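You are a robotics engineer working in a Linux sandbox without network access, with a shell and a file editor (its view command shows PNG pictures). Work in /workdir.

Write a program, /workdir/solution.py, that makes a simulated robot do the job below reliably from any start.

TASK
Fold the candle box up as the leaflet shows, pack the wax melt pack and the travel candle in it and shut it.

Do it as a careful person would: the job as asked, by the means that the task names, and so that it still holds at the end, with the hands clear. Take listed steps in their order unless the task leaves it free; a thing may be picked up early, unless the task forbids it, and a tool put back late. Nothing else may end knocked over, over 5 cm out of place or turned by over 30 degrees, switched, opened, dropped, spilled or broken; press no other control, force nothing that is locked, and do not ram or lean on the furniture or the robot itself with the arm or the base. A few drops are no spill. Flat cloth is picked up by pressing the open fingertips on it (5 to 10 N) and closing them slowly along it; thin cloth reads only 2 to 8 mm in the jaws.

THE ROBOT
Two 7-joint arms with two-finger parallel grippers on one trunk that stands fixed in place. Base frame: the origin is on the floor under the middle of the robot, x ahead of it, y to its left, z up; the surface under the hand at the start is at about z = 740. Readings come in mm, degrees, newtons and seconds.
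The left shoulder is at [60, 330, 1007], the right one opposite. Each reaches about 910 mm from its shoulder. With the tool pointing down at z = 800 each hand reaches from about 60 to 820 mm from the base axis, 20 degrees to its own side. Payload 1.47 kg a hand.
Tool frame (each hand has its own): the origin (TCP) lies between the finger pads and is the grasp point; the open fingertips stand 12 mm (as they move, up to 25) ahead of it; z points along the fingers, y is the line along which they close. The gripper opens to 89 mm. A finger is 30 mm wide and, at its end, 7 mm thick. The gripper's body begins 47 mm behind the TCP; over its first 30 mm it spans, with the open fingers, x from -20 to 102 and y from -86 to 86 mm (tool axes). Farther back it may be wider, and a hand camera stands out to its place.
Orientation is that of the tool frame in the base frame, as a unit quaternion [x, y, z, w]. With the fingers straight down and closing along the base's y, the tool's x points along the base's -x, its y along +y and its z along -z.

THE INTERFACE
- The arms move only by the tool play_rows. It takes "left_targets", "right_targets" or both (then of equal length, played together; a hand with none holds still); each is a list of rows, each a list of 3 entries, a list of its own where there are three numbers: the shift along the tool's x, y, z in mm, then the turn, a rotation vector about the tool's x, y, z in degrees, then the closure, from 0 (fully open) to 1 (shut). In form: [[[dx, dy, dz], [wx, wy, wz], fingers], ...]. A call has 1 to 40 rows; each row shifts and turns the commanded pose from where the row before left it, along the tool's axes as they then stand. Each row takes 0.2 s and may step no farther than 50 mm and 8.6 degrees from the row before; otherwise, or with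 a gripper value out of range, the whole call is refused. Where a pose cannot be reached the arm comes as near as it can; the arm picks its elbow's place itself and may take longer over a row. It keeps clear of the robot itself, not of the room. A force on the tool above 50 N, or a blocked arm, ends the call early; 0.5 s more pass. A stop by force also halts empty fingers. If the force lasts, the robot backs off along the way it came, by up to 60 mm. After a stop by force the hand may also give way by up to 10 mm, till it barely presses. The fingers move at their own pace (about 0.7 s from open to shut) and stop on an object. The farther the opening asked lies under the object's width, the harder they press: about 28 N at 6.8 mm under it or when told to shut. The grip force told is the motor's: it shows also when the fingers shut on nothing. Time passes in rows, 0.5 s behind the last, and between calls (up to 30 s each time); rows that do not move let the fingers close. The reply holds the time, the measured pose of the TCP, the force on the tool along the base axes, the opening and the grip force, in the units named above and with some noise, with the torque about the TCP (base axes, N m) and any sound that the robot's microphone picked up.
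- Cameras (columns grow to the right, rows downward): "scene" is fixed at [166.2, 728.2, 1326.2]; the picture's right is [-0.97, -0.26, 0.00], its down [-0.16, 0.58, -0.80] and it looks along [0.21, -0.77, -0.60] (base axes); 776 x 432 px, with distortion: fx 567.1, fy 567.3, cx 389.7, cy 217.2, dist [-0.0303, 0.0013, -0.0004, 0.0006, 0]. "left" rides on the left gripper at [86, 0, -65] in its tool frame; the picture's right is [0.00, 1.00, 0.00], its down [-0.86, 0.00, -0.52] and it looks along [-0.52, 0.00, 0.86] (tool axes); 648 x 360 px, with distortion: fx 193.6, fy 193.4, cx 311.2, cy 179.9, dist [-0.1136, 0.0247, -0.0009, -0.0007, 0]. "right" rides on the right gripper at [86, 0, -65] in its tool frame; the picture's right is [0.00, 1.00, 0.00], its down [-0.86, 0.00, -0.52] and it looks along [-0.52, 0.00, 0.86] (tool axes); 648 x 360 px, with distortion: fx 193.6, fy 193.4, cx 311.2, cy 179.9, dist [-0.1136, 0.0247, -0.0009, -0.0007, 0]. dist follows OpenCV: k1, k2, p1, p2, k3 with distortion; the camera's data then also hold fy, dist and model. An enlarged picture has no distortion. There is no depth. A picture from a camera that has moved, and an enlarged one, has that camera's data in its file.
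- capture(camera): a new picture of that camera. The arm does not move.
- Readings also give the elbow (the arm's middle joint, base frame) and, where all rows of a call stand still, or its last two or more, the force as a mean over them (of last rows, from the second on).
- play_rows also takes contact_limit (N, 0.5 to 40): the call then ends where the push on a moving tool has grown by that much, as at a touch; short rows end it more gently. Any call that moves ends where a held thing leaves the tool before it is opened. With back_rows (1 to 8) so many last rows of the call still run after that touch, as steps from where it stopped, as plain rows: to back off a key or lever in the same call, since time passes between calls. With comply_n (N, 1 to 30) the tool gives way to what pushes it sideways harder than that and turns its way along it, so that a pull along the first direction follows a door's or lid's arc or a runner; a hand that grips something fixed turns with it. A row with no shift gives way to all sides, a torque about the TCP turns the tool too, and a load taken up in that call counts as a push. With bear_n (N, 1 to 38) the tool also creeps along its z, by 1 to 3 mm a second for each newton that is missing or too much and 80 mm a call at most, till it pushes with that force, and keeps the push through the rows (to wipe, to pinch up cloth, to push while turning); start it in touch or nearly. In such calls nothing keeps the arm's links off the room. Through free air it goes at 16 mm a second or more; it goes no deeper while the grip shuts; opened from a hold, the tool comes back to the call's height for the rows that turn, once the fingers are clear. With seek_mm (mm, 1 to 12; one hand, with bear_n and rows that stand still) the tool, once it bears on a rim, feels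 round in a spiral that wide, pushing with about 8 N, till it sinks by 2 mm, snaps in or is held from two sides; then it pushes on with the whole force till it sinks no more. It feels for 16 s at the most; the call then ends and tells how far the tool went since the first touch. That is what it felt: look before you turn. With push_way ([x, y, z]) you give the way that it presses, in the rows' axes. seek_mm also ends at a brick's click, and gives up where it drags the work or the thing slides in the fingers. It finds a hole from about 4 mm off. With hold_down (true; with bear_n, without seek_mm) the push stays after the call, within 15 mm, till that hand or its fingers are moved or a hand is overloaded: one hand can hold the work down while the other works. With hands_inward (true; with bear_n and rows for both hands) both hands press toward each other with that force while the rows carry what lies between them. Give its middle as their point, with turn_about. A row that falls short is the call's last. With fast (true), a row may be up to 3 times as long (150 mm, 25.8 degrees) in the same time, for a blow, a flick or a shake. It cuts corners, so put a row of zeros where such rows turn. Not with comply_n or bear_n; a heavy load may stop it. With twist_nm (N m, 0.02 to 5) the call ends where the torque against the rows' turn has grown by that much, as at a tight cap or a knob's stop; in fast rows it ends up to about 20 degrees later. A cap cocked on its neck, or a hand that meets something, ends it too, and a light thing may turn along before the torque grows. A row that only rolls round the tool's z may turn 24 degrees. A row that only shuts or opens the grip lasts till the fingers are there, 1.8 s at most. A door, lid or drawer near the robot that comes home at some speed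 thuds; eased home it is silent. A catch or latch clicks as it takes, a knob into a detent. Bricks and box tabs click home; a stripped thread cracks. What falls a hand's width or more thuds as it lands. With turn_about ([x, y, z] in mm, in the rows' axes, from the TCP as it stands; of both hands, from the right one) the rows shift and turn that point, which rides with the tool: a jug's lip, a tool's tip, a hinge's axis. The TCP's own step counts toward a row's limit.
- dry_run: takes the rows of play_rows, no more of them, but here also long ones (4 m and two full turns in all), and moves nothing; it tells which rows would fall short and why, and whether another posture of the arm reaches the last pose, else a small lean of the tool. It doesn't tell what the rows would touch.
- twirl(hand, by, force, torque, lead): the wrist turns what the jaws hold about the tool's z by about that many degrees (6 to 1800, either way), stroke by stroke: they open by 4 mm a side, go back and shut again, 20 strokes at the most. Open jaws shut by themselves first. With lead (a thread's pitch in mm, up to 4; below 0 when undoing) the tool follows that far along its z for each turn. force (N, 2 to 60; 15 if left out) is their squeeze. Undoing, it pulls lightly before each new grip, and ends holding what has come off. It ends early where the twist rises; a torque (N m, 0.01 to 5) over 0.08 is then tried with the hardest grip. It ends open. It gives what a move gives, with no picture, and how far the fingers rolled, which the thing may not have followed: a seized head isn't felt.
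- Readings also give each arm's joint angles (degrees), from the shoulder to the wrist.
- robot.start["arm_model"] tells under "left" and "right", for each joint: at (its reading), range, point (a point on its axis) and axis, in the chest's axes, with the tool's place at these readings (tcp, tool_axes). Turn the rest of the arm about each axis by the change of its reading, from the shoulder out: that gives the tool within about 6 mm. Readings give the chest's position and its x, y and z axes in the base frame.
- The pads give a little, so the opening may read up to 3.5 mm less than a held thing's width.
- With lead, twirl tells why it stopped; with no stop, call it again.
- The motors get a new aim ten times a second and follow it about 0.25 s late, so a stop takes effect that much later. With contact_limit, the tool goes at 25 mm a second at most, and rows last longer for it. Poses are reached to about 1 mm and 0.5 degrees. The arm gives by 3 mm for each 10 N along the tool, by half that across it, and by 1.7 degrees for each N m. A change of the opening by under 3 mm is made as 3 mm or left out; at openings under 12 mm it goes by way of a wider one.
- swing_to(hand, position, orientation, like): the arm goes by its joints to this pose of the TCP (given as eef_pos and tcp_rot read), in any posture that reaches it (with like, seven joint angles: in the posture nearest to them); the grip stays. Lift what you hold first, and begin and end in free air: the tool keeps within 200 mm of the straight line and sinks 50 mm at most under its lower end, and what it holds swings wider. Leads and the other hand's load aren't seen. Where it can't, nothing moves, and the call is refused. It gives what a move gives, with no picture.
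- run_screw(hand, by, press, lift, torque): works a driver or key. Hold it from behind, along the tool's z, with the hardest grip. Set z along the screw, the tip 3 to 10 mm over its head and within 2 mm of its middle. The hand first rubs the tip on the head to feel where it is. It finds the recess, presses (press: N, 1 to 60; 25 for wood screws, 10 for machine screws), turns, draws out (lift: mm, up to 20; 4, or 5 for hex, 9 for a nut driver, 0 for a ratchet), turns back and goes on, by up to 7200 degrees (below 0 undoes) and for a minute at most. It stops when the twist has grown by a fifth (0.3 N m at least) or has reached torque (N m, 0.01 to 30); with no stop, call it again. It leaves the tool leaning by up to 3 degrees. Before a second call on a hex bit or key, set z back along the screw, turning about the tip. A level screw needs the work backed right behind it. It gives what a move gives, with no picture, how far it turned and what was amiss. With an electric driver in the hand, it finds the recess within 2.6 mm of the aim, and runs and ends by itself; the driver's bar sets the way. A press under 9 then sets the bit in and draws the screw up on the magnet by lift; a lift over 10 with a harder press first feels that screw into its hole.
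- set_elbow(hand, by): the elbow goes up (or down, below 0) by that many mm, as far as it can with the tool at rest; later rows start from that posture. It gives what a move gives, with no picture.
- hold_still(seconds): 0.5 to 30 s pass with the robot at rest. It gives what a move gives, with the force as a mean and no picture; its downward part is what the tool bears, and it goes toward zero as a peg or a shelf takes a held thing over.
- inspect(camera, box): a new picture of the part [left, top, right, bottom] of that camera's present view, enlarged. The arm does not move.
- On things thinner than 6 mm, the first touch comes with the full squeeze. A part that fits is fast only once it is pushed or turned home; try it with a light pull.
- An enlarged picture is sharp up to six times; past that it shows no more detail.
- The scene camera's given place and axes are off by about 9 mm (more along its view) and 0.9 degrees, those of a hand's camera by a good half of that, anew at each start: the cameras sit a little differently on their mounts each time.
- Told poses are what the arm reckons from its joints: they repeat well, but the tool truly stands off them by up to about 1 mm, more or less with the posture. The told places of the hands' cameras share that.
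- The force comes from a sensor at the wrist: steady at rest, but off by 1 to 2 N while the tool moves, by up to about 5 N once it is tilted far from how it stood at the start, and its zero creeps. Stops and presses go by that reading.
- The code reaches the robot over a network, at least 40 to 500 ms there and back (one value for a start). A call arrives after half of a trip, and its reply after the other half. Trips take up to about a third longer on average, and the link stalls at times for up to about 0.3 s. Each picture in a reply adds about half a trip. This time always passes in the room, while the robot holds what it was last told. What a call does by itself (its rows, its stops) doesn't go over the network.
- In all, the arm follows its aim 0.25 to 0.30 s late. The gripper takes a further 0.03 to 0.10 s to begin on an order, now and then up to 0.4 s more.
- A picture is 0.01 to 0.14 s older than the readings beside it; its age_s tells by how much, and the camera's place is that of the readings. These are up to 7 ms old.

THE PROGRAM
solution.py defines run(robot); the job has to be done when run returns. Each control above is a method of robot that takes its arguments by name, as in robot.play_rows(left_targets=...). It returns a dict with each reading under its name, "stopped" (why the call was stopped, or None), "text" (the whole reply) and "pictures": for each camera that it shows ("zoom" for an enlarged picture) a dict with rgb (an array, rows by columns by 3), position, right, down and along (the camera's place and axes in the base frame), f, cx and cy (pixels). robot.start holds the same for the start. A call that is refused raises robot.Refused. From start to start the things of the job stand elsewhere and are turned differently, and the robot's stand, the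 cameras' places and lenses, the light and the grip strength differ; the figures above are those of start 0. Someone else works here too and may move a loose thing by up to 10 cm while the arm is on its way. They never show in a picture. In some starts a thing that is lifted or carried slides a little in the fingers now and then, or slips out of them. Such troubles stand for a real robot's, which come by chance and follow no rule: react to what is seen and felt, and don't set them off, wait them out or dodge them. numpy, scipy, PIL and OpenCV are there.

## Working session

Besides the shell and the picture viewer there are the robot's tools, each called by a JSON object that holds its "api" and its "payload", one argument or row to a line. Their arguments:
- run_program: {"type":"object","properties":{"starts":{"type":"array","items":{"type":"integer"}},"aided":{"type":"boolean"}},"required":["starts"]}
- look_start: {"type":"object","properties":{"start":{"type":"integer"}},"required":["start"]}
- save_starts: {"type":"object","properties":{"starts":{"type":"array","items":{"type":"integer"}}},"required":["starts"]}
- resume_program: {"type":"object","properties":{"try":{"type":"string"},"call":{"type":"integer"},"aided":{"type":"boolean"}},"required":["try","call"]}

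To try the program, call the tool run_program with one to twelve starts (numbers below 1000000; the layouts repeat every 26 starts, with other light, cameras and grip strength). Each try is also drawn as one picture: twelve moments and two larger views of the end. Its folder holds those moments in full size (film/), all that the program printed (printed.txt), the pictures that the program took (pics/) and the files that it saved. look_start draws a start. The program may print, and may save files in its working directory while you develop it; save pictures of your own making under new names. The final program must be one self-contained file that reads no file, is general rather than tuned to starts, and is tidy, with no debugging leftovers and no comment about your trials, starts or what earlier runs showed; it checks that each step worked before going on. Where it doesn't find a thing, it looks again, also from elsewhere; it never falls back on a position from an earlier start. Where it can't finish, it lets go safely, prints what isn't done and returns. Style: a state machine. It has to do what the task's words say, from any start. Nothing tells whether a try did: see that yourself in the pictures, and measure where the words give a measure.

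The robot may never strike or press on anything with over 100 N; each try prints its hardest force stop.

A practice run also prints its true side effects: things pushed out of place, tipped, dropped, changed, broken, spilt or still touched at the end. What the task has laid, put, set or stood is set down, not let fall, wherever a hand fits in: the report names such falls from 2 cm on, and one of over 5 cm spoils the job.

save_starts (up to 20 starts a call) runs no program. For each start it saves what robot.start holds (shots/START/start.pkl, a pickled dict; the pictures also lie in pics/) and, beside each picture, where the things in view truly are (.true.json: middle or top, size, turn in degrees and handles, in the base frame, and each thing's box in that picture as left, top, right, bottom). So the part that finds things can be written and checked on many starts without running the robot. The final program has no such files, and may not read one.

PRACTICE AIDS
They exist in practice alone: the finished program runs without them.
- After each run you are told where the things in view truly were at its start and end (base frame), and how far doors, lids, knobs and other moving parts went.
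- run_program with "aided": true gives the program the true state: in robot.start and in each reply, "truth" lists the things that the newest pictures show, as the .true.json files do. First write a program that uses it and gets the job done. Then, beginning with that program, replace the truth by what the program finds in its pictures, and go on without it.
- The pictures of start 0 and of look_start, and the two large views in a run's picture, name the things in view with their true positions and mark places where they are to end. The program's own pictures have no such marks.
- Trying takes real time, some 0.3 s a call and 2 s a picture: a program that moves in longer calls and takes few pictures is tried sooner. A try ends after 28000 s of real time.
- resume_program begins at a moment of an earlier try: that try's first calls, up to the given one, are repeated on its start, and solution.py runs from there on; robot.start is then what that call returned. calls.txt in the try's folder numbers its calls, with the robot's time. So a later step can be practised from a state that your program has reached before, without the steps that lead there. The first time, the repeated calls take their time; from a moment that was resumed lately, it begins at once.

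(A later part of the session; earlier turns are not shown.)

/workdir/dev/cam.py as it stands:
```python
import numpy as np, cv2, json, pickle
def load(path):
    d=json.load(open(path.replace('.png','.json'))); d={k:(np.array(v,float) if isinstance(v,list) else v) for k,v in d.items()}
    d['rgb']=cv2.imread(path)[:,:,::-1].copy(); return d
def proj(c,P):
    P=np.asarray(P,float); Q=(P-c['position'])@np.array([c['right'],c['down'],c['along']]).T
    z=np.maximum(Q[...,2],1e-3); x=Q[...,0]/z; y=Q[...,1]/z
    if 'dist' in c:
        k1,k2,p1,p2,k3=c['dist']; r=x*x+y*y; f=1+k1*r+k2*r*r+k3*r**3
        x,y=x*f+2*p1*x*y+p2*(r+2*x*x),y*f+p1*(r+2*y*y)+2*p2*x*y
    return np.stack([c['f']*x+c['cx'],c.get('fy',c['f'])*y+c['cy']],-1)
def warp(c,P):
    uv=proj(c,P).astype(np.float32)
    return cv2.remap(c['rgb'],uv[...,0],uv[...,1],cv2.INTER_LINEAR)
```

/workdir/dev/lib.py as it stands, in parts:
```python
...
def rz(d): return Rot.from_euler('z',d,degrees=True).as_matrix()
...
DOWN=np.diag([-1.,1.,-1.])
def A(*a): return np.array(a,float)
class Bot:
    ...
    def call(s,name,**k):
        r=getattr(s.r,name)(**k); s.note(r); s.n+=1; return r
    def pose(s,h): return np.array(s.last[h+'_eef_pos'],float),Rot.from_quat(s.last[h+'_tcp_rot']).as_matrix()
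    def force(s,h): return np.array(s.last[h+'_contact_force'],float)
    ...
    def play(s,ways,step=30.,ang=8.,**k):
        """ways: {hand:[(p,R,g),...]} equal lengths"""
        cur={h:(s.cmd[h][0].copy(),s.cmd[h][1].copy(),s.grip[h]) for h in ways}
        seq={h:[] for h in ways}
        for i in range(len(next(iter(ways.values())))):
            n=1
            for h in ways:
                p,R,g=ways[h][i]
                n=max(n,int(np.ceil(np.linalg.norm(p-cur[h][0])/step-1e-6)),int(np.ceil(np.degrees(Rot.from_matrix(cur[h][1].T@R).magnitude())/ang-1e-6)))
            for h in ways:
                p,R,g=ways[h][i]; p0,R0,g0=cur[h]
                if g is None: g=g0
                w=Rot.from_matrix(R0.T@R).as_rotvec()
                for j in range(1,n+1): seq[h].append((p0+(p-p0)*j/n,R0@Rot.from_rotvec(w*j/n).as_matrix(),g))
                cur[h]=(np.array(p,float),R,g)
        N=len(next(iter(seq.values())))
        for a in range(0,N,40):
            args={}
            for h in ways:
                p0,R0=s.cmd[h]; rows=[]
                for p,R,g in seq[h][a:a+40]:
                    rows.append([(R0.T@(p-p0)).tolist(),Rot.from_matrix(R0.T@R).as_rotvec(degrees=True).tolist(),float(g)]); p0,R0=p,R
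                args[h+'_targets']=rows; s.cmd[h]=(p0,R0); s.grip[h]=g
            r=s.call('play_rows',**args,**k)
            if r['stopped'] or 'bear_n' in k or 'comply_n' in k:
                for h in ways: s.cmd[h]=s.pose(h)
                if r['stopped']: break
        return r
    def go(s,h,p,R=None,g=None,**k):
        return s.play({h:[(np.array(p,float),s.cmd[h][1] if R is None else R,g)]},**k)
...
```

View /tmp/l.png

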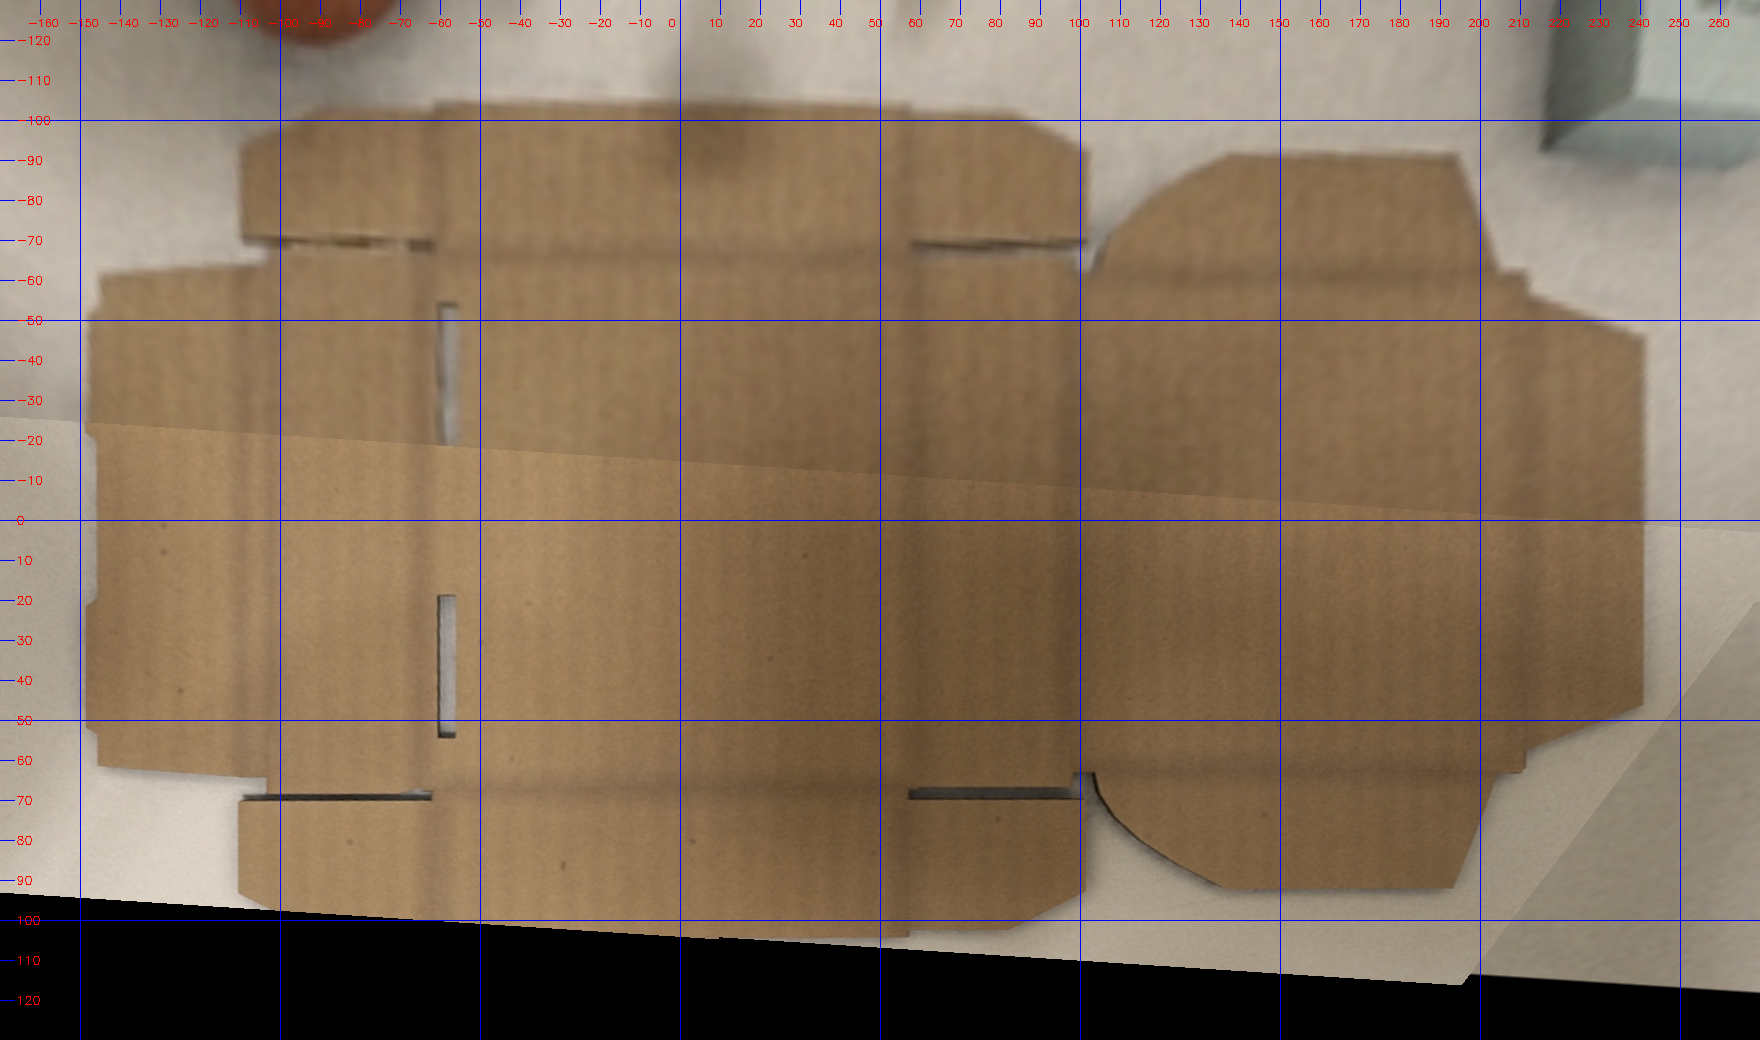

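```bash
cd /workdir; cat > /tmp/a.py <<'E'
import sys; sys.path.insert(0,'dev')
from cam import *
from lib import rz
np.set_printoptions(precision=2,suppress=True)
D=[]
for i in range(26):
    T={}
    for c in ['scene','left','right']:
        for t in json.load(open(f'shots/{i}/pics/000_{c}.true.json'))['things']: T[t['name']]=t
    pts={}
    for n,t in T.items():
        if n.startswith('candle box'):
            for k in('centre','pivot','top'):
                if k in t: pts[n[11:]+':'+k]=np.array(t[k])
            if 'handles' in t: pts[n[11:]+':handle']=np.array(t['handles'][0])
    D.append([pts,np.array(T['candle box']['centre']),T['candle box']['yaw']])
for it in range(10):
    L={}
    for pts,o,yaw in D:
        for k,p in pts.items(): L.setdefault(k,[]).append(rz(yaw).T@(p-o))
    M={k:np.mean(v,0) for k,v in L.items()}
    for d in D:
        a=np.array([M[k][:2] for k in d[0]]); b=np.array([p[:2] for p in d[0].values()])
        a0,b0=a-a.mean(0),b-b.mean(0)
        d[2]=np.degrees(np.arctan2((a0[:,0]*b0[:,1]-a0[:,1]*b0[:,0]).sum(),(a0*b0).sum()))
        d[1]=np.r_[b.mean(0)-rz(d[2])[:2,:2]@a.mean(0),740]
for k in sorted(M): print(k,M[k],np.std(L[k],0),len(L[k]))
pickle.dump([(d[1],d[2]) for d in D],open('dev/trueposes.pkl','wb'))
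print([(i,d[1][:2].round(1).tolist(),round(float(d[2]),2)) for i,d in enumerate(D) if i in(8,11)])
E
python3 /tmp/a.py
```

```text
:centre [ 0.03 -0.01  1.23] [0.25 0.3  0.42] 26
back wall:centre [-0.08 83.78  1.18] [0.27 0.29 0.39] 22
back wall:pivot [ 0.04 63.94  1.18] [0.35 0.19 0.39] 22
front wall:centre [  0.1  -83.88   1.41] [0.24 0.25 0.69] 17
front wall:pivot [  0.02 -64.14   1.41] [0.32 0.28 0.69] 17
inner wall:centre [   0.16 -129.33    1.43] [0.32 0.28 0.82] 23
inner wall:handle [   0.07 -140.25    1.48] [0.27 0.26 0.93] 23
inner wall:pivot [   0.11 -109.97    1.39] [0.27 0.29 0.71] 23
inside:top [0.08 1.69 3.12] [0.28 0.27 0.32] 26
left back ear:centre [-88.22  82.99   1.17] [0.24 0.24 0.37] 18
left back ear:handle [-80.3   98.99   1.17] [0.3  0.24 0.37] 18
left back ear:pivot [-89.3   60.56   1.17] [0.28 0.3  0.37] 18
left front ear:centre [-88.23 -85.04   1.39] [0.27 0.2  0.68] 18
left front ear:handle [ -80.17 -103.3     1.39] [0.29 0.32 0.68] 18
left front ear:pivot [-89.05 -60.88   1.39] [0.26 0.24 0.68] 18
left lid wing:centre [-78.88 164.77   1.26] [0.26 0.28 0.61] 23
left lid wing:handle [-87.67 173.16   1.26] [0.29 0.24 0.61] 23
left lid wing:pivot [-64.49 162.09   1.26] [0.31 0.31 0.61] 23
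left side:centre [-88.6   -0.21   1.23] [0.31 0.27 0.42] 13
left side:pivot [-68.91  -0.09   1.23] [0.34 0.29 0.42] 13
lid flap:centre [ -0.05 236.18   1.46] [0.26 0.27 0.97] 26
lid flap:handle [ -0.03 243.99   1.46] [0.25 0.24 0.97] 26
lid flap:pivot [ -0.11 221.16   1.42] [0.26 0.18 0.88] 26
lid:centre [  0.04 162.14   1.35] [0.23 0.34 0.68] 26
lid:pivot [  0.04 103.12   1.15] [0.26 0.31 0.36] 26
right back ear:centre [88.32 83.    1.31] [0.19 0.21 0.46] 13
right back ear:handle [84.16 99.4   1.31] [0.29 0.17 0.46] 13
right back ear:pivot [89.33 60.71  1.31] [0.27 0.22 0.46] 13
right front ear:centre [ 88.5  -85.     1.29] [0.26 0.27 0.7 ] 14
right front ear:handle [  84.34 -103.02    1.29] [0.33 0.19 0.7 ] 14
right front ear:pivot [ 89.16 -60.71   1.29] [0.34 0.37 0.7 ] 14
right lid wing:centre [ 78.64 164.87   1.3 ] [0.3  0.23 0.64] 20
right lid wing:handle [ 87.48 173.28   1.35] [0.29 0.28 0.79] 20
right lid wing:pivot [ 64.31 162.37   1.3 ] [0.26 0.33 0.64] 20
right side:centre [88.77  0.03  1.3 ] [0.22 0.33 0.46] 10
right side:pivot [69.   -0.14  1.3 ] [0.26 0.2  0.46] 10
wall top:centre [   0.3  -106.64    1.45] [0.2  0.32 0.74] 20
wall top:pivot [   0.11 -103.02    1.45] [0.32 0.25 0.74] 20
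[(8, [436.0, -4.3], 169.58), (11, [426.7, 67.6], -176.36)]
```

```bash
cd /workdir; cat >> dev/lib.py <<'E'

class Arm:
    """Product-of-exponentials arm from robot.start['arm_model']."""
    def __init__(s,start,h):
        m=start['arm_model'][h]; c=np.array(start['chest position']); Rc=np.array(start['chest axes']).T
        s.at=np.array(m['at']); s.lo,s.hi=np.array(m['range']).T
        s.pt=np.array(m['point'])@Rc.T+c; ax=np.array(m['axis'])@Rc.T; s.ax=ax/np.linalg.norm(ax,axis=1)[:,None]
        s.p=Rc@np.array(m['tcp'])+c; s.R=Rot.from_matrix(Rc@np.array(m['tool_axes']).T).as_matrix()
        s.K=np.array([[[0,-a[2],a[1]],[a[2],0,-a[0]],[-a[1],a[0],0]] for a in s.ax]); s.K2=s.K@s.K
    def fk(s,q):
        R=np.eye(3); t=np.zeros(3); P=np.empty((7,3)); X=np.empty((7,3)); d=np.radians(q-s.at)
        Rs=np.eye(3)+np.sin(d)[:,None,None]*s.K+(1-np.cos(d))[:,None,None]*s.K2
        for i in range(7):
            P[i]=R@s.pt[i]+t; X[i]=R@s.ax[i]
            t=t+R@(s.pt[i]-Rs[i]@s.pt[i]); R=R@Rs[i]
        return R@s.p+t,R@s.R,P,X
    def jac(s,q):
        p,R,P,X=s.fk(q)
        return p,R,np.vstack([np.cross(X,p-P).T/300.,X.T]),P,X
    def ik(s,p,R,q,n=30):
        q=np.array(q,float)
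        for _ in range(n):
            p0,R0,J,P,X=s.jac(q)
            e=np.r_[(p-p0)/300.,Rot.from_matrix(R@R0.T).as_rotvec()]
            if np.abs(e).max()<1e-4: return q,True
            e*=min(1,0.3/np.linalg.norm(e))
            q=q+np.degrees(J.T@np.linalg.solve(J@J.T+1e-4*np.eye(6),e))
        return q,False
def quat(R): return Rot.from_matrix(R).as_quat().tolist()
def frame(z,x):
    z=np.array(z,float); z/=np.linalg.norm(z); x=np.array(x,float); x=x-z*(x@z); x/=np.linalg.norm(x)
    return np.array([x,np.cross(z,x),z]).T
LOG=open('log.txt','w') if 0 else None
E
cat > solution.py <<'E'
import sys; sys.path.insert(0,'/workdir/dev')
from lib import *
import cam
def run(robot):
    b=Bot(robot); sc=robot.start['pictures']['scene']
    out=[]
    P=A(430,10,900); v=P-sc['position']; v/=np.linalg.norm(v)
    z=np.cross(v,[-1,0,0]); z*=-np.sign(z[1])
    R1=frame(z,-v); R2=R1@rz(-90)
    b.go('right',[420,-260,1050],DOWN,0)
    b.go('left',[430,100,1000],DOWN,0)
    for k,R in enumerate((R1,R2)):
        b.go('left',P+A(0,0,60),R,0); b.go('left',P,R,0)
        print(b.pose('left')[0],b.last['left_joint angles'],b.last['stopped'])
        for g in (0,0.5,1):
            b.go('left',P,R,g); b.call('hold_still',seconds=0.5)
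            for off,w in (((-10,65),(-90,150)) if g!=.5 else ((-10,65),)):
                c=cam.proj(sc,P+R[:,2]*off)
                r=b.call('inspect',camera='scene',box=[int(c[0]-w),int(c[1]-w*.65),int(c[0]+w),int(c[1]+w*.65)])
                out.append((k,g,w,r['pictures']['zoom'],b.pose('left')))
    pickle.dump(out,open('grip.pkl','wb'))
E
```

```text
(no output)
```

{"api": "run_program", "payload": {
  "starts": [8]
}}

```text
start 8: the program ran to its end; ended at 37 s after 28 calls; force stops 0; side effects: none; picture: runs/005_start8/film.png
truly, at the start (base frame, mm): candle box middle [436.0, -4.0, 741.0], turned 170.0 degrees; wax melt pack middle [610.0, -216.0, 752.0], turned 137.0 degrees; candle box inside top [436.0, -6.0, 743.0], turned 170.0 degrees; travel candle middle [617.0, 73.0, 754.0], turned -82.0 degrees; candle box lid middle [407.0, -164.0, 741.0], turned to -0.0 degrees (shut 90.0, open 0.0); candle box lid flap middle [393.0, -237.0, 741.0], turned to 0.0 degrees (shut 90.0, open 0.0); candle box left lid wing middle [484.0, -181.0, 741.0], turned to 0.0 degrees (shut 90.0, open 0.0); candle box right lid wing middle [329.0, -152.0, 741.0], turned to 0.0 degrees (shut 90.0, open 0.0); candle box back wall middle [421.0, -87.0, 741.0], turned to -0.0 degrees (shut 90.0, open 0.0); candle box left back ear middle [508.0, -102.0, 741.0], turned to 0.0 degrees (shut 90.0, open 0.0); yellow t-shirt middle [440.0, 286.0, 768.0], its own corners (two of the hem, then the upper outer ends) [[377.0, 304.0, 742.0], [406.0, 217.0, 742.0], [436.0, 190.0, 741.0], [396.0, 368.0, 741.0]], the middle of its top edge [540.0, 265.0, 742.0], 20% lying open; candle box right back ear middle [334.0, -70.0, 741.0], turned to 0.0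 degrees (shut 90.0, open 0.0); candle box inner wall middle [459.0, 123.0, 741.0], turned to 0.0 degrees (shut 90.0, open 0.0); candle box wall top middle [455.0, 101.0, 741.0], turned to 0.0 degrees (shut 90.0, open 0.0); candle box right front ear middle [364.0, 95.0, 741.0], turned to -0.0 degrees (shut 90.0, open 0.0); candle box front wall middle [451.0, 78.0, 741.0], turned to -0.0 degrees (shut 90.0, open 0.0)
truly, at the end (base frame, mm): candle box middle [436.0, -4.0, 741.0], turned 170.0 degrees; wax melt pack middle [610.0, -216.0, 752.0], turned 137.0 degrees; candle box inside top [436.0, -6.0, 743.0], turned 170.0 degrees; travel candle middle [617.0, 73.0, 754.0], turned -82.0 degrees; candle box front wall middle [451.0, 78.0, 741.0], turned to -0.0 degrees (shut 90.0, open 0.0); candle box right side middle [349.0, 12.0, 741.0], turned to 0.0 degrees (shut 90.0, open 0.0); candle box wall top middle [455.0, 101.0, 741.0], turned to 0.0 degrees (shut 90.0, open 0.0); candle box back wall middle [421.0, -87.0, 741.0], turned to -0.0 degrees (shut 90.0, open 0.0); candle box left side middle [523.0, -20.0, 741.0], turned to -0.0 degrees (shut 90.0, open 0.0); candle box right front ear middle [364.0, 95.0, 741.0], turned to -0.0 degrees (shut 90.0, open 0.0); candle box inner wall middle [459.0, 123.0, 741.0], turned to 0.0 degrees (shut 90.0, open 0.0); candle box left front ear middle [538.0, 63.0, 741.0], turned to -0.0 degrees (shut 90.0, open 0.0); candle box right back ear middle [334.0, -70.0, 741.0], turned to 0.0 degrees (shut 90.0, open 0.0); candle box left back ear middle [508.0, -102.0, 741.0], turned to 0.0 degrees (shut 90.0, open 0.0); candle box lid middle [407.0, -164.0, 741.0], turned to -0.0 degrees (shut 90.0, open 0.0); candle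 box right lid wing middle [329.0, -152.0, 741.0], turned to 0.0 degrees (shut 90.0, open 0.0)
truly, parts that move: candle box lid turns from 90 (shut) to 0 (open) degrees: -0 at the start, -0 to -0 on the way, -0 at the end; candle box lid flap turns from 90 (shut) to 0 (open) degrees: 0 at the start, 0 to 0 on the way, 0 at the end; candle box left lid wing turns from 90 (shut) to 0 (open) degrees: 0 at the start, 0 to 0 on the way, 0 at the end; candle box right lid wing turns from 90 (shut) to 0 (open) degrees: 0 at the start, 0 to 0 on the way, 0 at the end; candle box back wall turns from 90 (shut) to 0 (open) degrees: -0 at the start, -0 to -0 on the way, -0 at the end; candle box left back ear turns from 90 (shut) to 0 (open) degrees: 0 at the start, 0 to 0 on the way, 0 at the end; candle box right back ear turns from 90 (shut) to 0 (open) degrees: 0 at the start, 0 to 0 on the way, 0 at the end; candle box inner wall turns from 90 (shut) to 0 (open) degrees: 0 at the start, 0 to 0 on the way, 0 at the end
[429.2   9.2 900.3] [52.5, 24.6, -41.0, 138.8, 107.9, 96.5, -175.0] None
[429.2   9.  899.3] [47.9, 23.2, -36.3, 138.6, 106.7, 94.4, -85.8] None
```

```bash
cd /workdir; cat > /tmp/a.py <<'E'
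import sys; sys.path.insert(0,'dev')
from cam import *
out=pickle.load(open('runs/005_start8/grip.pkl','rb'))
def view(k,g,w,c,pose,S,ur,zr):
    p,R=pose
    Z,U=np.meshgrid(np.arange(zr[0],zr[1],1/S),np.arange(-ur,ur,1/S),indexing='ij')
    P=p+Z[...,None]*R[:,2]+U[...,None]*R[:,1 if k==0 else 0]
    im=warp(c,P)[:,:,::-1].copy(); im=(255*(im/255.)**.5).astype(np.uint8)
    st=10 if S>2.5 else 20
    for z in range(-300,100,st):
        y=int((z-zr[0])*S); cv2.line(im,(0,y),(2000,y),(255,0,0),1) if z%(st*2)==0 else 0; cv2.putText(im,str(z),(0,y),0,.35,(0,0,255),1)
    for u in range(-200,200,st*2):
        x=int((u+ur)*S); cv2.line(im,(x,0),(x,2000),(255,0,0),1); cv2.putText(im,str(u),(x,12),0,.35,(0,0,255),1)
    return im
a=[view(*o,3.6,70,(-80,40)) for o in out if o[2]==65]
cv2.imwrite('/tmp/l.png',np.vstack([np.hstack(a[:3]),np.hstack(a[3:])]))
a=[view(*o,1.7,130,(-300,40)) for o in out if o[2]==150]
cv2.imwrite('/tmp/l2.png',np.hstack(a))
E
python3 /tmp/a.py
```

```text
(no output)
```

View /tmp/l.png

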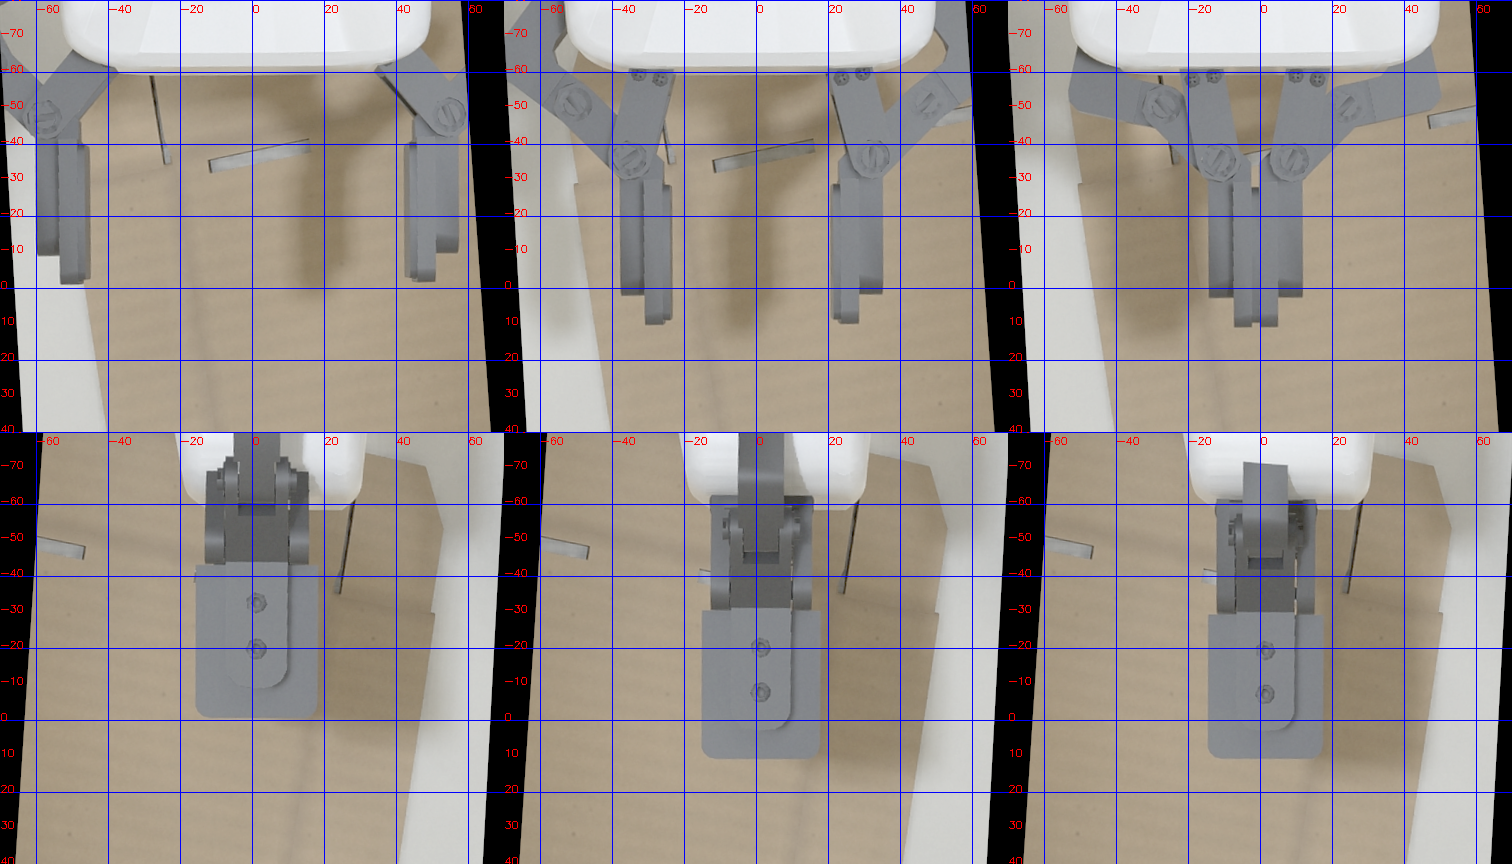

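View /tmp/l2.png

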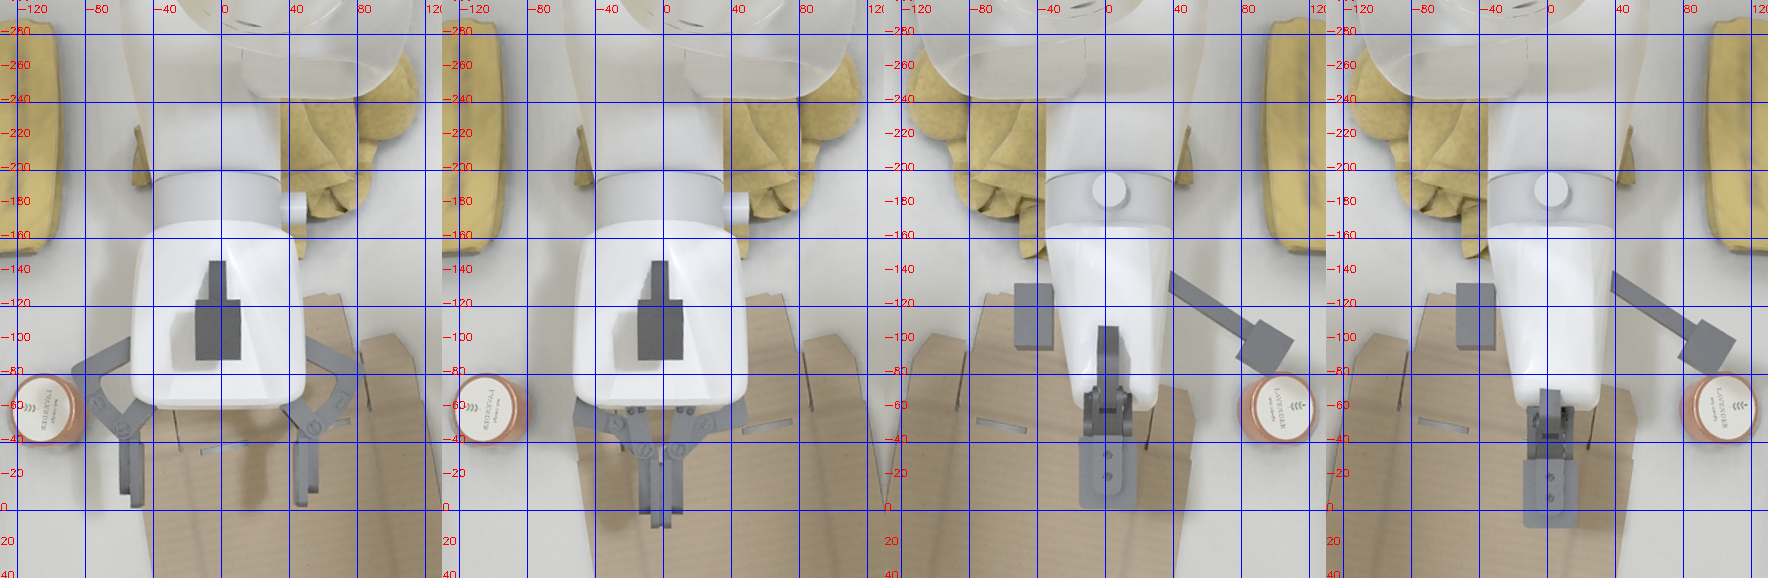

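```bash
cd /workdir; cat >> dev/lib.py <<'E'
import io,contextlib
_log=[]
def log(*a):
    s=' '.join(str(x) for x in a); _log.append(s); open('log.txt','w').write('\n'.join(_log)+'\n')
TIP=24.5
SHORT={'left side':'LS','right side':'RS','left front ear':'LFE','right front ear':'RFE','left back ear':'LBE','right back ear':'RBE','front wall':'FW','wall top':'WT','inner wall':'IW','back wall':'BW','lid':'LID','left lid wing':'LW','right lid wing':'RW','lid flap':'FL'}
class BoxBot(Bot):
    def setbox(s,o,yaw): s.o=A(o[0],o[1],740.); s.B=rz(yaw); s.yaw=yaw
    def W(s,tip,R,g=None,off=(0,0,TIP)):
        "tip and R in the box frame -> waypoint"
        Rw=s.B@R
        return (s.o+s.B@np.array(tip,float)-Rw@np.array(off,float),Rw,g)
    def tip(s,h,off=(0,0,TIP)):
        p,R=s.pose(h); return s.B.T@(p+R@np.array(off,float)-s.o)
    def mv(s,h,*ws,**k): return s.play({h:list(ws)},**k)
    def st(s,tag='',pic=None):
        if pic: s.call('capture',camera=pic)
        cur={t['name']:t for t in s.last.get('truth',[])}
        a=' '.join('%s=%.0f'%(SHORT[k[11:]],v['now']) for k,v in cur.items() if 'now' in v and abs(v['now'])>=.5)
        bx=cur.get('candle box')
        bs='box(%s yaw%+.0f tilt%s)'%(s.B.T@(np.array(bx['centre'])-s.o),(bx['yaw']-s.yaw+180)%360-180,bx['tilt']) if bx else ''
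        extra=[l for l in s.last['text'].split('\n') if any(w in l for w in('leant','sound','heard','click','short','stopped','itself'))]
        log('#%d t%.0f'%(s.n,s.last['t']),tag,'L',s.tip('left'),s.B.T@s.force('left'),'R',s.tip('right'),s.B.T@s.force('right'),a,bs,'; '.join(extra)[:200])
    def snap(s,name,P=(0,0,20),w=110):
        import cam
        sc=s.r.start['pictures'].get('scene') or pickle.load(open('/workdir/dev/sc.pkl','rb'))
        c=cam.proj(sc,s.o+s.B@np.array(P,float))
        r=s.call('inspect',camera='scene',box=[int(c[0]-w),int(c[1]-w*.56),int(c[0]+w),int(c[1]+w*.56)])
def tool(xdir,lean=0,leandir=None):
    "tool pointing down, its x along azimuth xdir; the wrist leant by `lean` degrees toward azimuth leandir"
    R=frame([0,0,-1],[np.cos(np.radians(xdir)),np.sin(np.radians(xdir)),0])
    d=np.radians(xdir if leandir is None else leandir)
    return Rot.from_rotvec(np.radians(lean)*A(-np.sin(d),np.cos(d),0)).as_matrix()@R
E
cat > solution.py <<'E'
import sys; sys.path.insert(0,'/workdir/dev')
from lib import *
def run(robot):
    b=BoxBot(robot); b.setbox([436,-4.3],169.6)
    RL=tool(-90,20); RR=tool(90,0)
    b.play({'left':[b.W([-20,-120,200],RL,1)],'right':[b.W([125,120,200],RR,1)]}); b.st('up'); log(b.last['text'])
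    b.mv('left',b.W([-20,-35,20],RL,1))
    b.mv('left',b.W([-20,-35,0],RL,1),contact_limit=3); b.st('touch')
    b.mv('left',(*b.cmd['left'],1),bear_n=10,hold_down=True); b.st('hold'); log(b.last['text'])
    b.mv('right',b.W([122,35,60],RR,1),b.W([122,35,8],RR,1)); b.st('over')
    b.mv('right',b.W([122,35,-3],RR,1),contact_limit=2,step=1); b.st('table')
    z0=b.tip('right')[2]+0.5
    b.mv('right',b.W([122,35,z0],RR,1)); b.st('table')
    for x in (117,116,115,114,113.5):
        b.mv('right',b.W([x,35,z0],RR,1)); b.st('x%g'%x)
    for a in (3,6,10,15,20,25,30,40):
        r=39.5-1.5
        b.mv('right',b.W([69+6.5+r*np.cos(np.radians(a)),35,z0+r*np.sin(np.radians(a))],RR,1)); b.st('a%g'%a,'scene' if a in (10,40) else None)
    b.snap('x',(60,0,20))
E
```

```text
(no output)
```

{"api": "run_program", "payload": {
  "starts": [8],
  "aided": true
}}

```text
start 8: the program ran to its end; ended at 32 s after 23 calls; force stops 0; side effects: none; picture: runs/006_start8/film.png
truly, at the start (base frame, mm): candle box middle [436.0, -4.0, 741.0], turned 170.0 degrees; wax melt pack middle [610.0, -216.0, 752.0], turned 137.0 degrees; candle box inside top [436.0, -6.0, 743.0], turned 170.0 degrees; travel candle middle [617.0, 73.0, 754.0], turned -82.0 degrees; candle box lid middle [407.0, -164.0, 741.0], turned to -0.0 degrees (shut 90.0, open 0.0); candle box lid flap middle [393.0, -237.0, 741.0], turned to 0.0 degrees (shut 90.0, open 0.0); candle box left lid wing middle [484.0, -181.0, 741.0], turned to 0.0 degrees (shut 90.0, open 0.0); candle box right lid wing middle [329.0, -152.0, 741.0], turned to 0.0 degrees (shut 90.0, open 0.0); candle box back wall middle [421.0, -87.0, 741.0], turned to -0.0 degrees (shut 90.0, open 0.0); candle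 box left back ear middle [508.0, -102.0, 741.0], turned to 0.0 degrees (shut 90.0, open 0.0); yellow t-shirt middle [440.0, 286.0, 768.0], its own corners (two of the hem, then the upper outer ends) [[377.0, 304.0, 742.0], [406.0, 217.0, 742.0], [436.0, 190.0, 741.0], [396.0, 368.0, 741.0]], the middle of its top edge [540.0, 265.0, 742.0], 20% lying open; candle box right back ear middle [334.0, -70.0, 741.0], turned to 0.0 degrees (shut 90.0, open 0.0); candle box inner wall middle [459.0, 123.0, 741.0], turned to 0.0 degrees (shut 90.0, open 0.0); candle box wall top middle [455.0, 101.0, 741.0], turned to 0.0 degrees (shut 90.0, open 0.0); candle box right front ear middle [364.0, 95.0, 741.0], turned to -0.0 degrees (shut 90.0, open 0.0); candle box front wall middle [451.0, 78.0, 741.0], turned to -0.0 degrees (shut 90.0, open 0.0)
truly, at the end (base frame, mm): candle box middle [436.0, -4.0, 741.0], turned 170.0 degrees; wax melt pack middle [610.0, -216.0, 752.0], turned 137.0 degrees; candle box inside top [436.0, -6.0, 743.0], turned 170.0 degrees; travel candle middle [617.0, 73.0, 754.0], turned -82.0 degrees; candle box right back ear middle [334.0, -70.0, 741.0], turned to 0.0 degrees (shut 90.0, open 0.0); candle box back wall middle [421.0, -87.0, 741.0], turned to -0.0 degrees (shut 90.0, open 0.0); candle box right side middle [349.0, 12.0, 741.0], turned to 0.0 degrees (shut 90.0, open 0.0); candle box right lid wing middle [329.0, -152.0, 741.0], turned to 0.0 degrees (shut 90.0, open 0.0); candle box lid middle [407.0, -164.0, 741.0], turned to -0.0 degrees (shut 90.0, open 0.0); candle box left back ear middle [508.0, -102.0, 741.0], turned to 0.0 degrees (shut 90.0, open 0.0); candle box left side middle [523.0, -20.0, 741.0], turned to -0.0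 degrees (shut 90.0, open 0.0); candle box front wall middle [451.0, 78.0, 741.0], turned to -0.0 degrees (shut 90.0, open 0.0); candle box right front ear middle [364.0, 95.0, 741.0], turned to -0.0 degrees (shut 90.0, open 0.0); candle box left lid wing middle [484.0, -181.0, 741.0], turned to 0.0 degrees (shut 90.0, open 0.0); candle box wall top middle [455.0, 101.0, 741.0], turned to 0.0 degrees (shut 90.0, open 0.0); candle box lid flap middle [393.0, -237.0, 741.0], turned to 0.0 degrees (shut 90.0, open 0.0)
truly, parts that move: candle box lid turns from 90 (shut) to 0 (open) degrees: -0 at the start, -0 to -0 on the way, -0 at the end; candle box lid flap turns from 90 (shut) to 0 (open) degrees: 0 at the start, 0 to 0 on the way, 0 at the end; candle box left lid wing turns from 90 (shut) to 0 (open) degrees: 0 at the start, 0 to 0 on the way, 0 at the end; candle box right lid wing turns from 90 (shut) to 0 (open) degrees: 0 at the start, 0 to 0 on the way, 0 at the end; candle box back wall turns from 90 (shut) to 0 (open) degrees: -0 at the start, -0 to -0 on the way, -0 at the end; candle box left back ear turns from 90 (shut) to 0 (open) degrees: 0 at the start, 0 to 0 on the way, 0 at the end; candle box right back ear turns from 90 (shut) to 0 (open) degrees: 0 at the start, 0 to 0 on the way, 0 at the end; candle box inner wall turns from 90 (shut) to 0 (open) degrees: 0 at the start, 0 to 0 on the way, 0 at the end
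```

```bash
cd /workdir; d=$(ls -d runs/* | tail -1); ls $d; cat $d/log.txt | grep -v chest
```

```text
calls.txt
film
film.png
log.txt
pics
printed.txt
solution.py
#1 t3 up L [  -4.2 -134.5  222.2] [-0.3 -0.2 -0.2] R [ 91.9 135.9 212. ] [-0.4 -0.1  0.3]  box([ 0.1 -0.3  1. ] yaw+0 tilt0) left hand out of reach, approached as far as the arm can: row 10 (row 10: joint 2, 7 at its end (1 is at the shoulder); short by 4.0 mm and 3.0 degrees)
t: 3.0
left_eef_pos: [464.2, 133.9, 985.8]
left_tcp_rot: [0.596, 0.791, -0.107, 0.087]
left_contact_force: [0.3, 0.1, -0.2]
left_ft_torque: [0.0, 0.03, -0.01]
left_grip_width: 0.0
left_gripper_force: 21.9
left_joint angles: [151.9, -115.9, -36.6, 118.6, -89.4, 131.9, -175.3]
left_elbow: [324.0, 435.0, 917.0]
left hand out of reach, approached as far as the arm can: row 10 (row 10: joint 2, 7 at its end (1 is at the shoulder); short by 4.0 mm and 3.0 degrees)
right_eef_pos: [321.1, -121.4, 976.5]
right_tcp_rot: [-0.51, 0.86, 0.0, 0.0]
right_contact_force: [0.4, 0.0, 0.3]
right_ft_torque: [0.02, 0.04, 0.0]
right_grip_width: 0.0
right_gripper_force: 21.9
right_joint angles: [101.7, -46.4, -50.1, 138.7, -34.6, 77.8, -170.9]
right_elbow: [138.1, -507.1, 1232.9]
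left joints allow a turn about the tool's z of: [0.0, -350.0]
right joints allow a turn about the tool's z of: [360.0, -40.0]
#3 t6 touch L [  -2.  -123.8  178.6] [-0.1  0.1  0.2] R [ 92.  136.1 211.9] [-0.2  0.1  0. ]  box([ 0.1 -0.3  1. ] yaw+0 tilt0) 
#4 t8 hold L [  -1.1 -122.7  177.8] [-0.1  0.4  0.4] R [ 92.  136.1 211.9] [-0.2  0.2  0.1]  box([ 0.1 -0.3  1. ] yaw+0 tilt0) left hand out of reach, approached as far as the arm can: row 1 (row 1: joint 2, 7 at its end (1 is at the shoulder); short by 0.0 mm and 0.0 degrees)
t: 7.6
left_eef_pos: [458.8, 122.8, 941.4]
left_tcp_rot: [0.588, 0.797, -0.104, 0.087]
left_contact_force: [0.0, -0.4, 0.4]
left_still pressing with: 10
left_ft_torque: [0.07, 0.0, 0.01]
left_grip_width: 0.0
left_gripper_force: 22.6
left_joint angles: [142.3, -115.8, -49.1, 124.1, -89.1, 121.8, -175.1]
left_elbow: [304.9, 469.0, 909.9]
left hand out of reach, approached as far as the arm can: row 1 (row 1: joint 2, 7 at its end (1 is at the shoulder); short by 0.0 mm and 0.0 degrees)
right_eef_pos: [321.0, -121.6, 976.4]
right_tcp_rot: [-0.51, 0.86, 0.001, 0.0]
right_contact_force: [0.2, -0.2, 0.1]
right_ft_torque: [0.03, 0.03, 0.0]
right_grip_width: 0.0
right_gripper_force: 22.3
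right_joint angles: [101.6, -46.4, -50.1, 138.7, -34.6, 77.7, -170.9]
right_elbow: [138.1, -507.1, 1232.9]
left joints allow a turn about the tool's z of: [0.0, -350.0]
#5 t10 over L [  -1.1 -122.8  177.9] [-0.1  0.2  0.2] R [62.6 56.7 19.4] [-0.1  0.2  0.2]  box([ 0.1 -0.3  1. ] yaw+0 tilt0) 
#6 t14 table L [  -1.1 -122.7  177.9] [-0.1  0.1  0.1] R [62.5 55.8  9.2] [ 0.1 -0.1 -0.2]  box([ 0.1 -0.3  1. ] yaw+0 tilt0) 
#7 t15 table L [  -1.1 -122.7  177.9] [0.  0.4 0.5] R [62.7 56.2 22. ] [-0.1 -0.  -0.1]  box([ 0.1 -0.3  1. ] yaw+0 tilt0) 
#8 t16 x117 L [  -1.1 -122.8  177.9] [-0.   0.2  0.4] R [57.7 57.7 22.1] [-0.1 -0.   0.1]  box([ 0.1 -0.3  1. ] yaw+0 tilt0) 
#9 t17 x116 L [  -1.1 -122.7  177.9] [0.  0.  0.1] R [56.9 57.6 22.1] [ 0.1 -0.1 -0.1]  box([ 0.1 -0.3  1. ] yaw+0 tilt0) 
#10 t18 x115 L [  -1.1 -122.7  177.9] [-0.2  0.4  0.4] R [55.7 58.5 22.3] [0.1 0.  0. ]  box([ 0.1 -0.3  1. ] yaw+0 tilt0) 
#11 t19 x114 L [  -1.1 -122.7  177.9] [-0.2  0.3  0.3] R [54.8 58.3 22. ] [0.2 0.  0. ]  box([ 0.1 -0.3  1. ] yaw+0 tilt0) 
#12 t21 x113.5 L [  -1.1 -122.7  177.9] [-0.1  0.1  0.2] R [54.9 58.3 21.9] [ 0.2  0.  -0.1]  box([ 0.1 -0.3  1. ] yaw+0 tilt0) 
#13 t22 a3 L [  -1.1 -122.7  177.9] [-0.1  0.1  0.1] R [55.  59.3 24.1] [-0.   0.1 -0.1]  box([ 0.1 -0.3  1. ] yaw+0 tilt0) 
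#14 t23 a6 L [  -1.1 -122.8  177.9] [0.1 0.1 0.2] R [53.5 59.1 26.4] [-0.1 -0.  -0.2]  box([ 0.1 -0.3  1. ] yaw+0 tilt0) 
#16 t24 a10 L [  -1.1 -122.6  177.9] [0.1 0.2 0.1] R [53.6 59.2 28.2] [ 0.1  0.  -0.1]  box([ 0.1 -0.3  1. ] yaw+0 tilt0) 
#17 t26 a15 L [  -1.1 -122.7  177.9] [-0.1  0.2  0.3] R [52.8 59.2 31.9] [-0.1 -0.1 -0.1]  box([ 0.1 -0.3  1. ] yaw+0 tilt0) 
#18 t27 a20 L [  -1.1 -122.8  177.9] [-0.3  0.3  0.2] R [51.8 58.9 35. ] [-0.   0.1 -0.1]  box([ 0.1 -0.3  1. ] yaw+0 tilt0) 
#19 t28 a25 L [  -1.1 -122.7  177.9] [-0.   0.1  0.2] R [50.5 60.1 38.2] [-0.1 -0.   0. ]  box([ 0.1 -0.3  1. ] yaw+0 tilt0) 
#20 t30 a30 L [  -1.1 -122.7  177.9] [-0.2  0.1  0.2] R [49.5 60.3 40.5] [ 0.   0.  -0.1]  box([ 0.1 -0.3  1. ] yaw+0 tilt0) 
#22 t31 a40 L [  -1.1 -122.7  177.9] [0.1 0.2 0.1] R [46.4 62.1 46.3] [0. 0. 0.]  box([ 0.1 -0.3  1. ] yaw+0 tilt0) 
```

```bash
cd /workdir; cat > /tmp/a.py <<'E'
import sys; sys.path.insert(0,'dev')
from lib import *
s=pickle.load(open('shots/8/start.pkl','rb'))
def follow(a,q,p,R,n=20):
    p0,R0,_,_=a.fk(q); w=Rot.from_matrix(R0.T@R).as_rotvec()
    for j in range(1,n+1):
        q,ok=a.ik(p0+(p-p0)*j/n,R0@Rot.from_rotvec(w*j/n).as_matrix(),q)
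    return q
def test(h,q0,q1):
    a=Arm(s,h); p,R,P,X=a.fk(A(*q1)); print(h,'pred',follow(a,A(*q0),p,R),'real',A(*q1),p,P[3])
test('right',s['right_joint angles'],[101.7, -46.4, -50.1, 138.7, -34.6, 77.8, -170.9])
test('left',[79.5, -33.0, -45.5, 119.6, -23.0, 85.2, -139.0],[90.5, 14.9, -61.2, 119.0, 15.9, 54.8, -159.1])
test('left',[52.5, 24.6, -41.0, 138.8, 107.9, 96.5, -175.0],[47.9, 23.2, -36.3, 138.6, 106.7, 94.4, -85.8])
test('right',[61.2, -21.9, -34.6, 139.5, -15.9, 61.1, -145.3],[58.5, -8.3, -45.1, 164.9, -16.2, 22.0, -151.5])
for h in('left','right'):
    a=Arm(s,h); p,R,P,X=a.fk(np.zeros(7)); print(h,p,R.round(3),'\n',P,'\n',X.round(2))
E
python3 /tmp/a.py
```

```text
right pred [  95.3  -41.6  -46.3  139.3  -29.8   74.5 -175.4] real [ 101.7  -46.4  -50.1  138.7  -34.6   77.8 -170.9] [ 321.1 -121.5  976.6] [ 138.3 -506.7 1233.5]
left pred [  90.6   15.   -61.3  119.    16.    54.8 -159.2] real [  90.5   14.9  -61.2  119.    15.9   54.8 -159.1] [470.7  69.2 900.2] [ 105.4  229.9 1283.7]
left pred [ 48.1  23.3 -36.5 138.6 106.8  94.5 -85.8] real [ 47.9  23.2 -36.3 138.6 106.7  94.4 -85.8] [430.    9.9 899.7] [ 186.8  236.5 1259.7]
right pred [  59.8   -8.5  -46.6  164.9  -16.9   22.1 -151. ] real [  58.5   -8.3  -45.1  164.9  -16.2   22.  -151.5] [ 337.3 -243.   764.7] [  89.2 -354.1 1302.4]
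left [ -40.8  330.2 1889.4] [[-1.  0.  0.]
 [-0. -1.  0.]
 [ 0.  0.  1.]] 
 [[  60.2  330.1 1007.1]
 [  60.2  330.1 1007.1]
 [  60.1  330.1 1300.1]
 [ 112.7  330.1 1300.1]
 [  35.3  330.2 1642.6]
 [  35.3  330.2 1642.6]
 [ -40.7  330.1 1739.6]] 
 [[ 0.  0. -1.]
 [-0.  1.  0.]
 [-0.  0. -1.]
 [-0.  1. -0.]
 [-0. -0. -1.]
 [-0.  1. -0.]
 [-0. -0. -1.]]
right [ -40.7 -329.8 1889.4] [[-1.  0. -0.]
 [-0. -1.  0.]
 [-0.  0.  1.]] 
 [[  60.4 -329.9 1007.1]
 [  60.4 -329.9 1007.1]
 [  60.4 -329.9 1300.1]
 [ 112.9 -329.8 1300.1]
 [  35.4 -329.9 1642.6]
 [  35.4 -329.9 1642.6]
 [ -40.6 -329.9 1739.6]] 
 [[ 0.  0.  1.]
 [-0.  1.  0.]
 [-0.  0.  1.]
 [-0.  1. -0.]
 [-0.  0.  1.]
 [-0.  1. -0.]
 [-0.  0.  1.]]
```

```bash
cd /workdir; python3 - <<'E'
s=open('dev/lib.py').read()
s=s.replace("""            if r['stopped'] or 'bear_n' in k or 'comply_n' in k:
                for h in ways: s.cmd[h]=s.pose(h)
                if r['stopped']: break
""","""            bad='out of reach' in r['text'] or 'short by' in r['text']
            if r['stopped'] or bad or 'bear_n' in k or 'comply_n' in k:
                for h in ways: s.cmd[h]=s.pose(h)
                if r['stopped'] or bad: break
""")
s+='''
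WALL=-490.
def qcost(a,h,q):
    p,R,P,X=a.fk(q)
    m=np.minimum(q-a.lo,a.hi-q)
    c=(np.maximum(0,30-m)**2).sum()/100+1e3*(m.min()<3)
    c+=max(0,1270-P[3,2])**2/3000
    c+=max(0,25-abs(q[5]))**2/100
    if h=='right': c+=max(0,WALL+20-((P[3]-85*X[3])[1]-55))**2/50
    return c
def postures(a,p,R,h):
    "IK solutions round the elbow's circle"
    out=[]; sg=1 if h=='right' else -1
    az=np.degrees(np.arctan2(p[1]-a.pt[0,1],p[0]-a.pt[0,0]))*sg
    for d in (-60,-30,0,30,60):
        for j7 in (-120,0,120):
          for j5 in (-60,0,60):
            q,ok=a.ik(p,R,A(az+d,10,-d,110,j5,60,j7))
            q=(q+180)%360-180
            if ok and (q>a.lo).all() and (q<a.hi).all() and not any(np.abs(q-o).max()<8 for o in out): out.append(q)
    return out
def follow(a,q,ws):
    qs=[q]
    for p,R,*_ in ws:
        p0,R0,_,_=a.fk(q); w=Rot.from_matrix(R0.T@R).as_rotvec()
        n=int(max(np.linalg.norm(p-p0)/30,np.linalg.norm(w)/.14))+1
        for j in range(1,n+1):
            q,ok=a.ik(p0+(p-p0)*j/n,R0@Rot.from_rotvec(w*j/n).as_matrix(),q); qs.append(q)
    return qs
def swing(s,h,w,then=()):
    if not hasattr(s,'arm'): s.arm={k:Arm(s.r.start if 'arm_model' in s.r.start else pickle.load(open('/workdir/shots/8/start.pkl','rb')),k) for k in('left','right')}
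    a=s.arm[h]; q0=A(*s.last[h+'_joint angles'])
    best=min(((max(qcost(a,h,x) for x in follow(a,q,then))+np.abs(q-q0).sum()/300,tuple(q)) for q in postures(a,w[0],w[1],h)))
    r=s.call('swing_to',hand=h,position=w[0].tolist(),orientation=quat(w[1]),like=list(best[1]))
    s.cmd[h]=(w[0],w[1])
    log('swing',h,'cost %.1f'%best[0],A(*best[1]),A(*r[h+'_joint angles']),s.pose(h)[0]-w[0],r['stopped'])
    if w[2] is not None and w[2]!=s.grip[h]: s.mv(h,w)
BoxBot.swing=swing
'''
open('dev/lib.py','w').write(s)
s=open('solution.py').read()
s=s.replace("""    b.play({'left':[b.W([-20,-120,200],RL,1)],'right':[b.W([125,120,200],RR,1)]}); b.st('up'); log(b.last['text'])
""","""    b.swing('right',b.W([125,120,200],RR,1),[b.W([122,35,8],RR,1)])
    b.swing('left',b.W([-20,-120,200],RL,1),[b.W([-20,-35,20],RL,1)])
""").replace("; log(b.last['text'])","")
open('solution.py','w').write(s)
E
cat > dev/last.sh <<'E'
d=$(ls -dt /workdir/runs/* | head -1); echo $d; cat $d/log.txt; tail -5 $d/printed.txt
E
```

```text
(no output)
```

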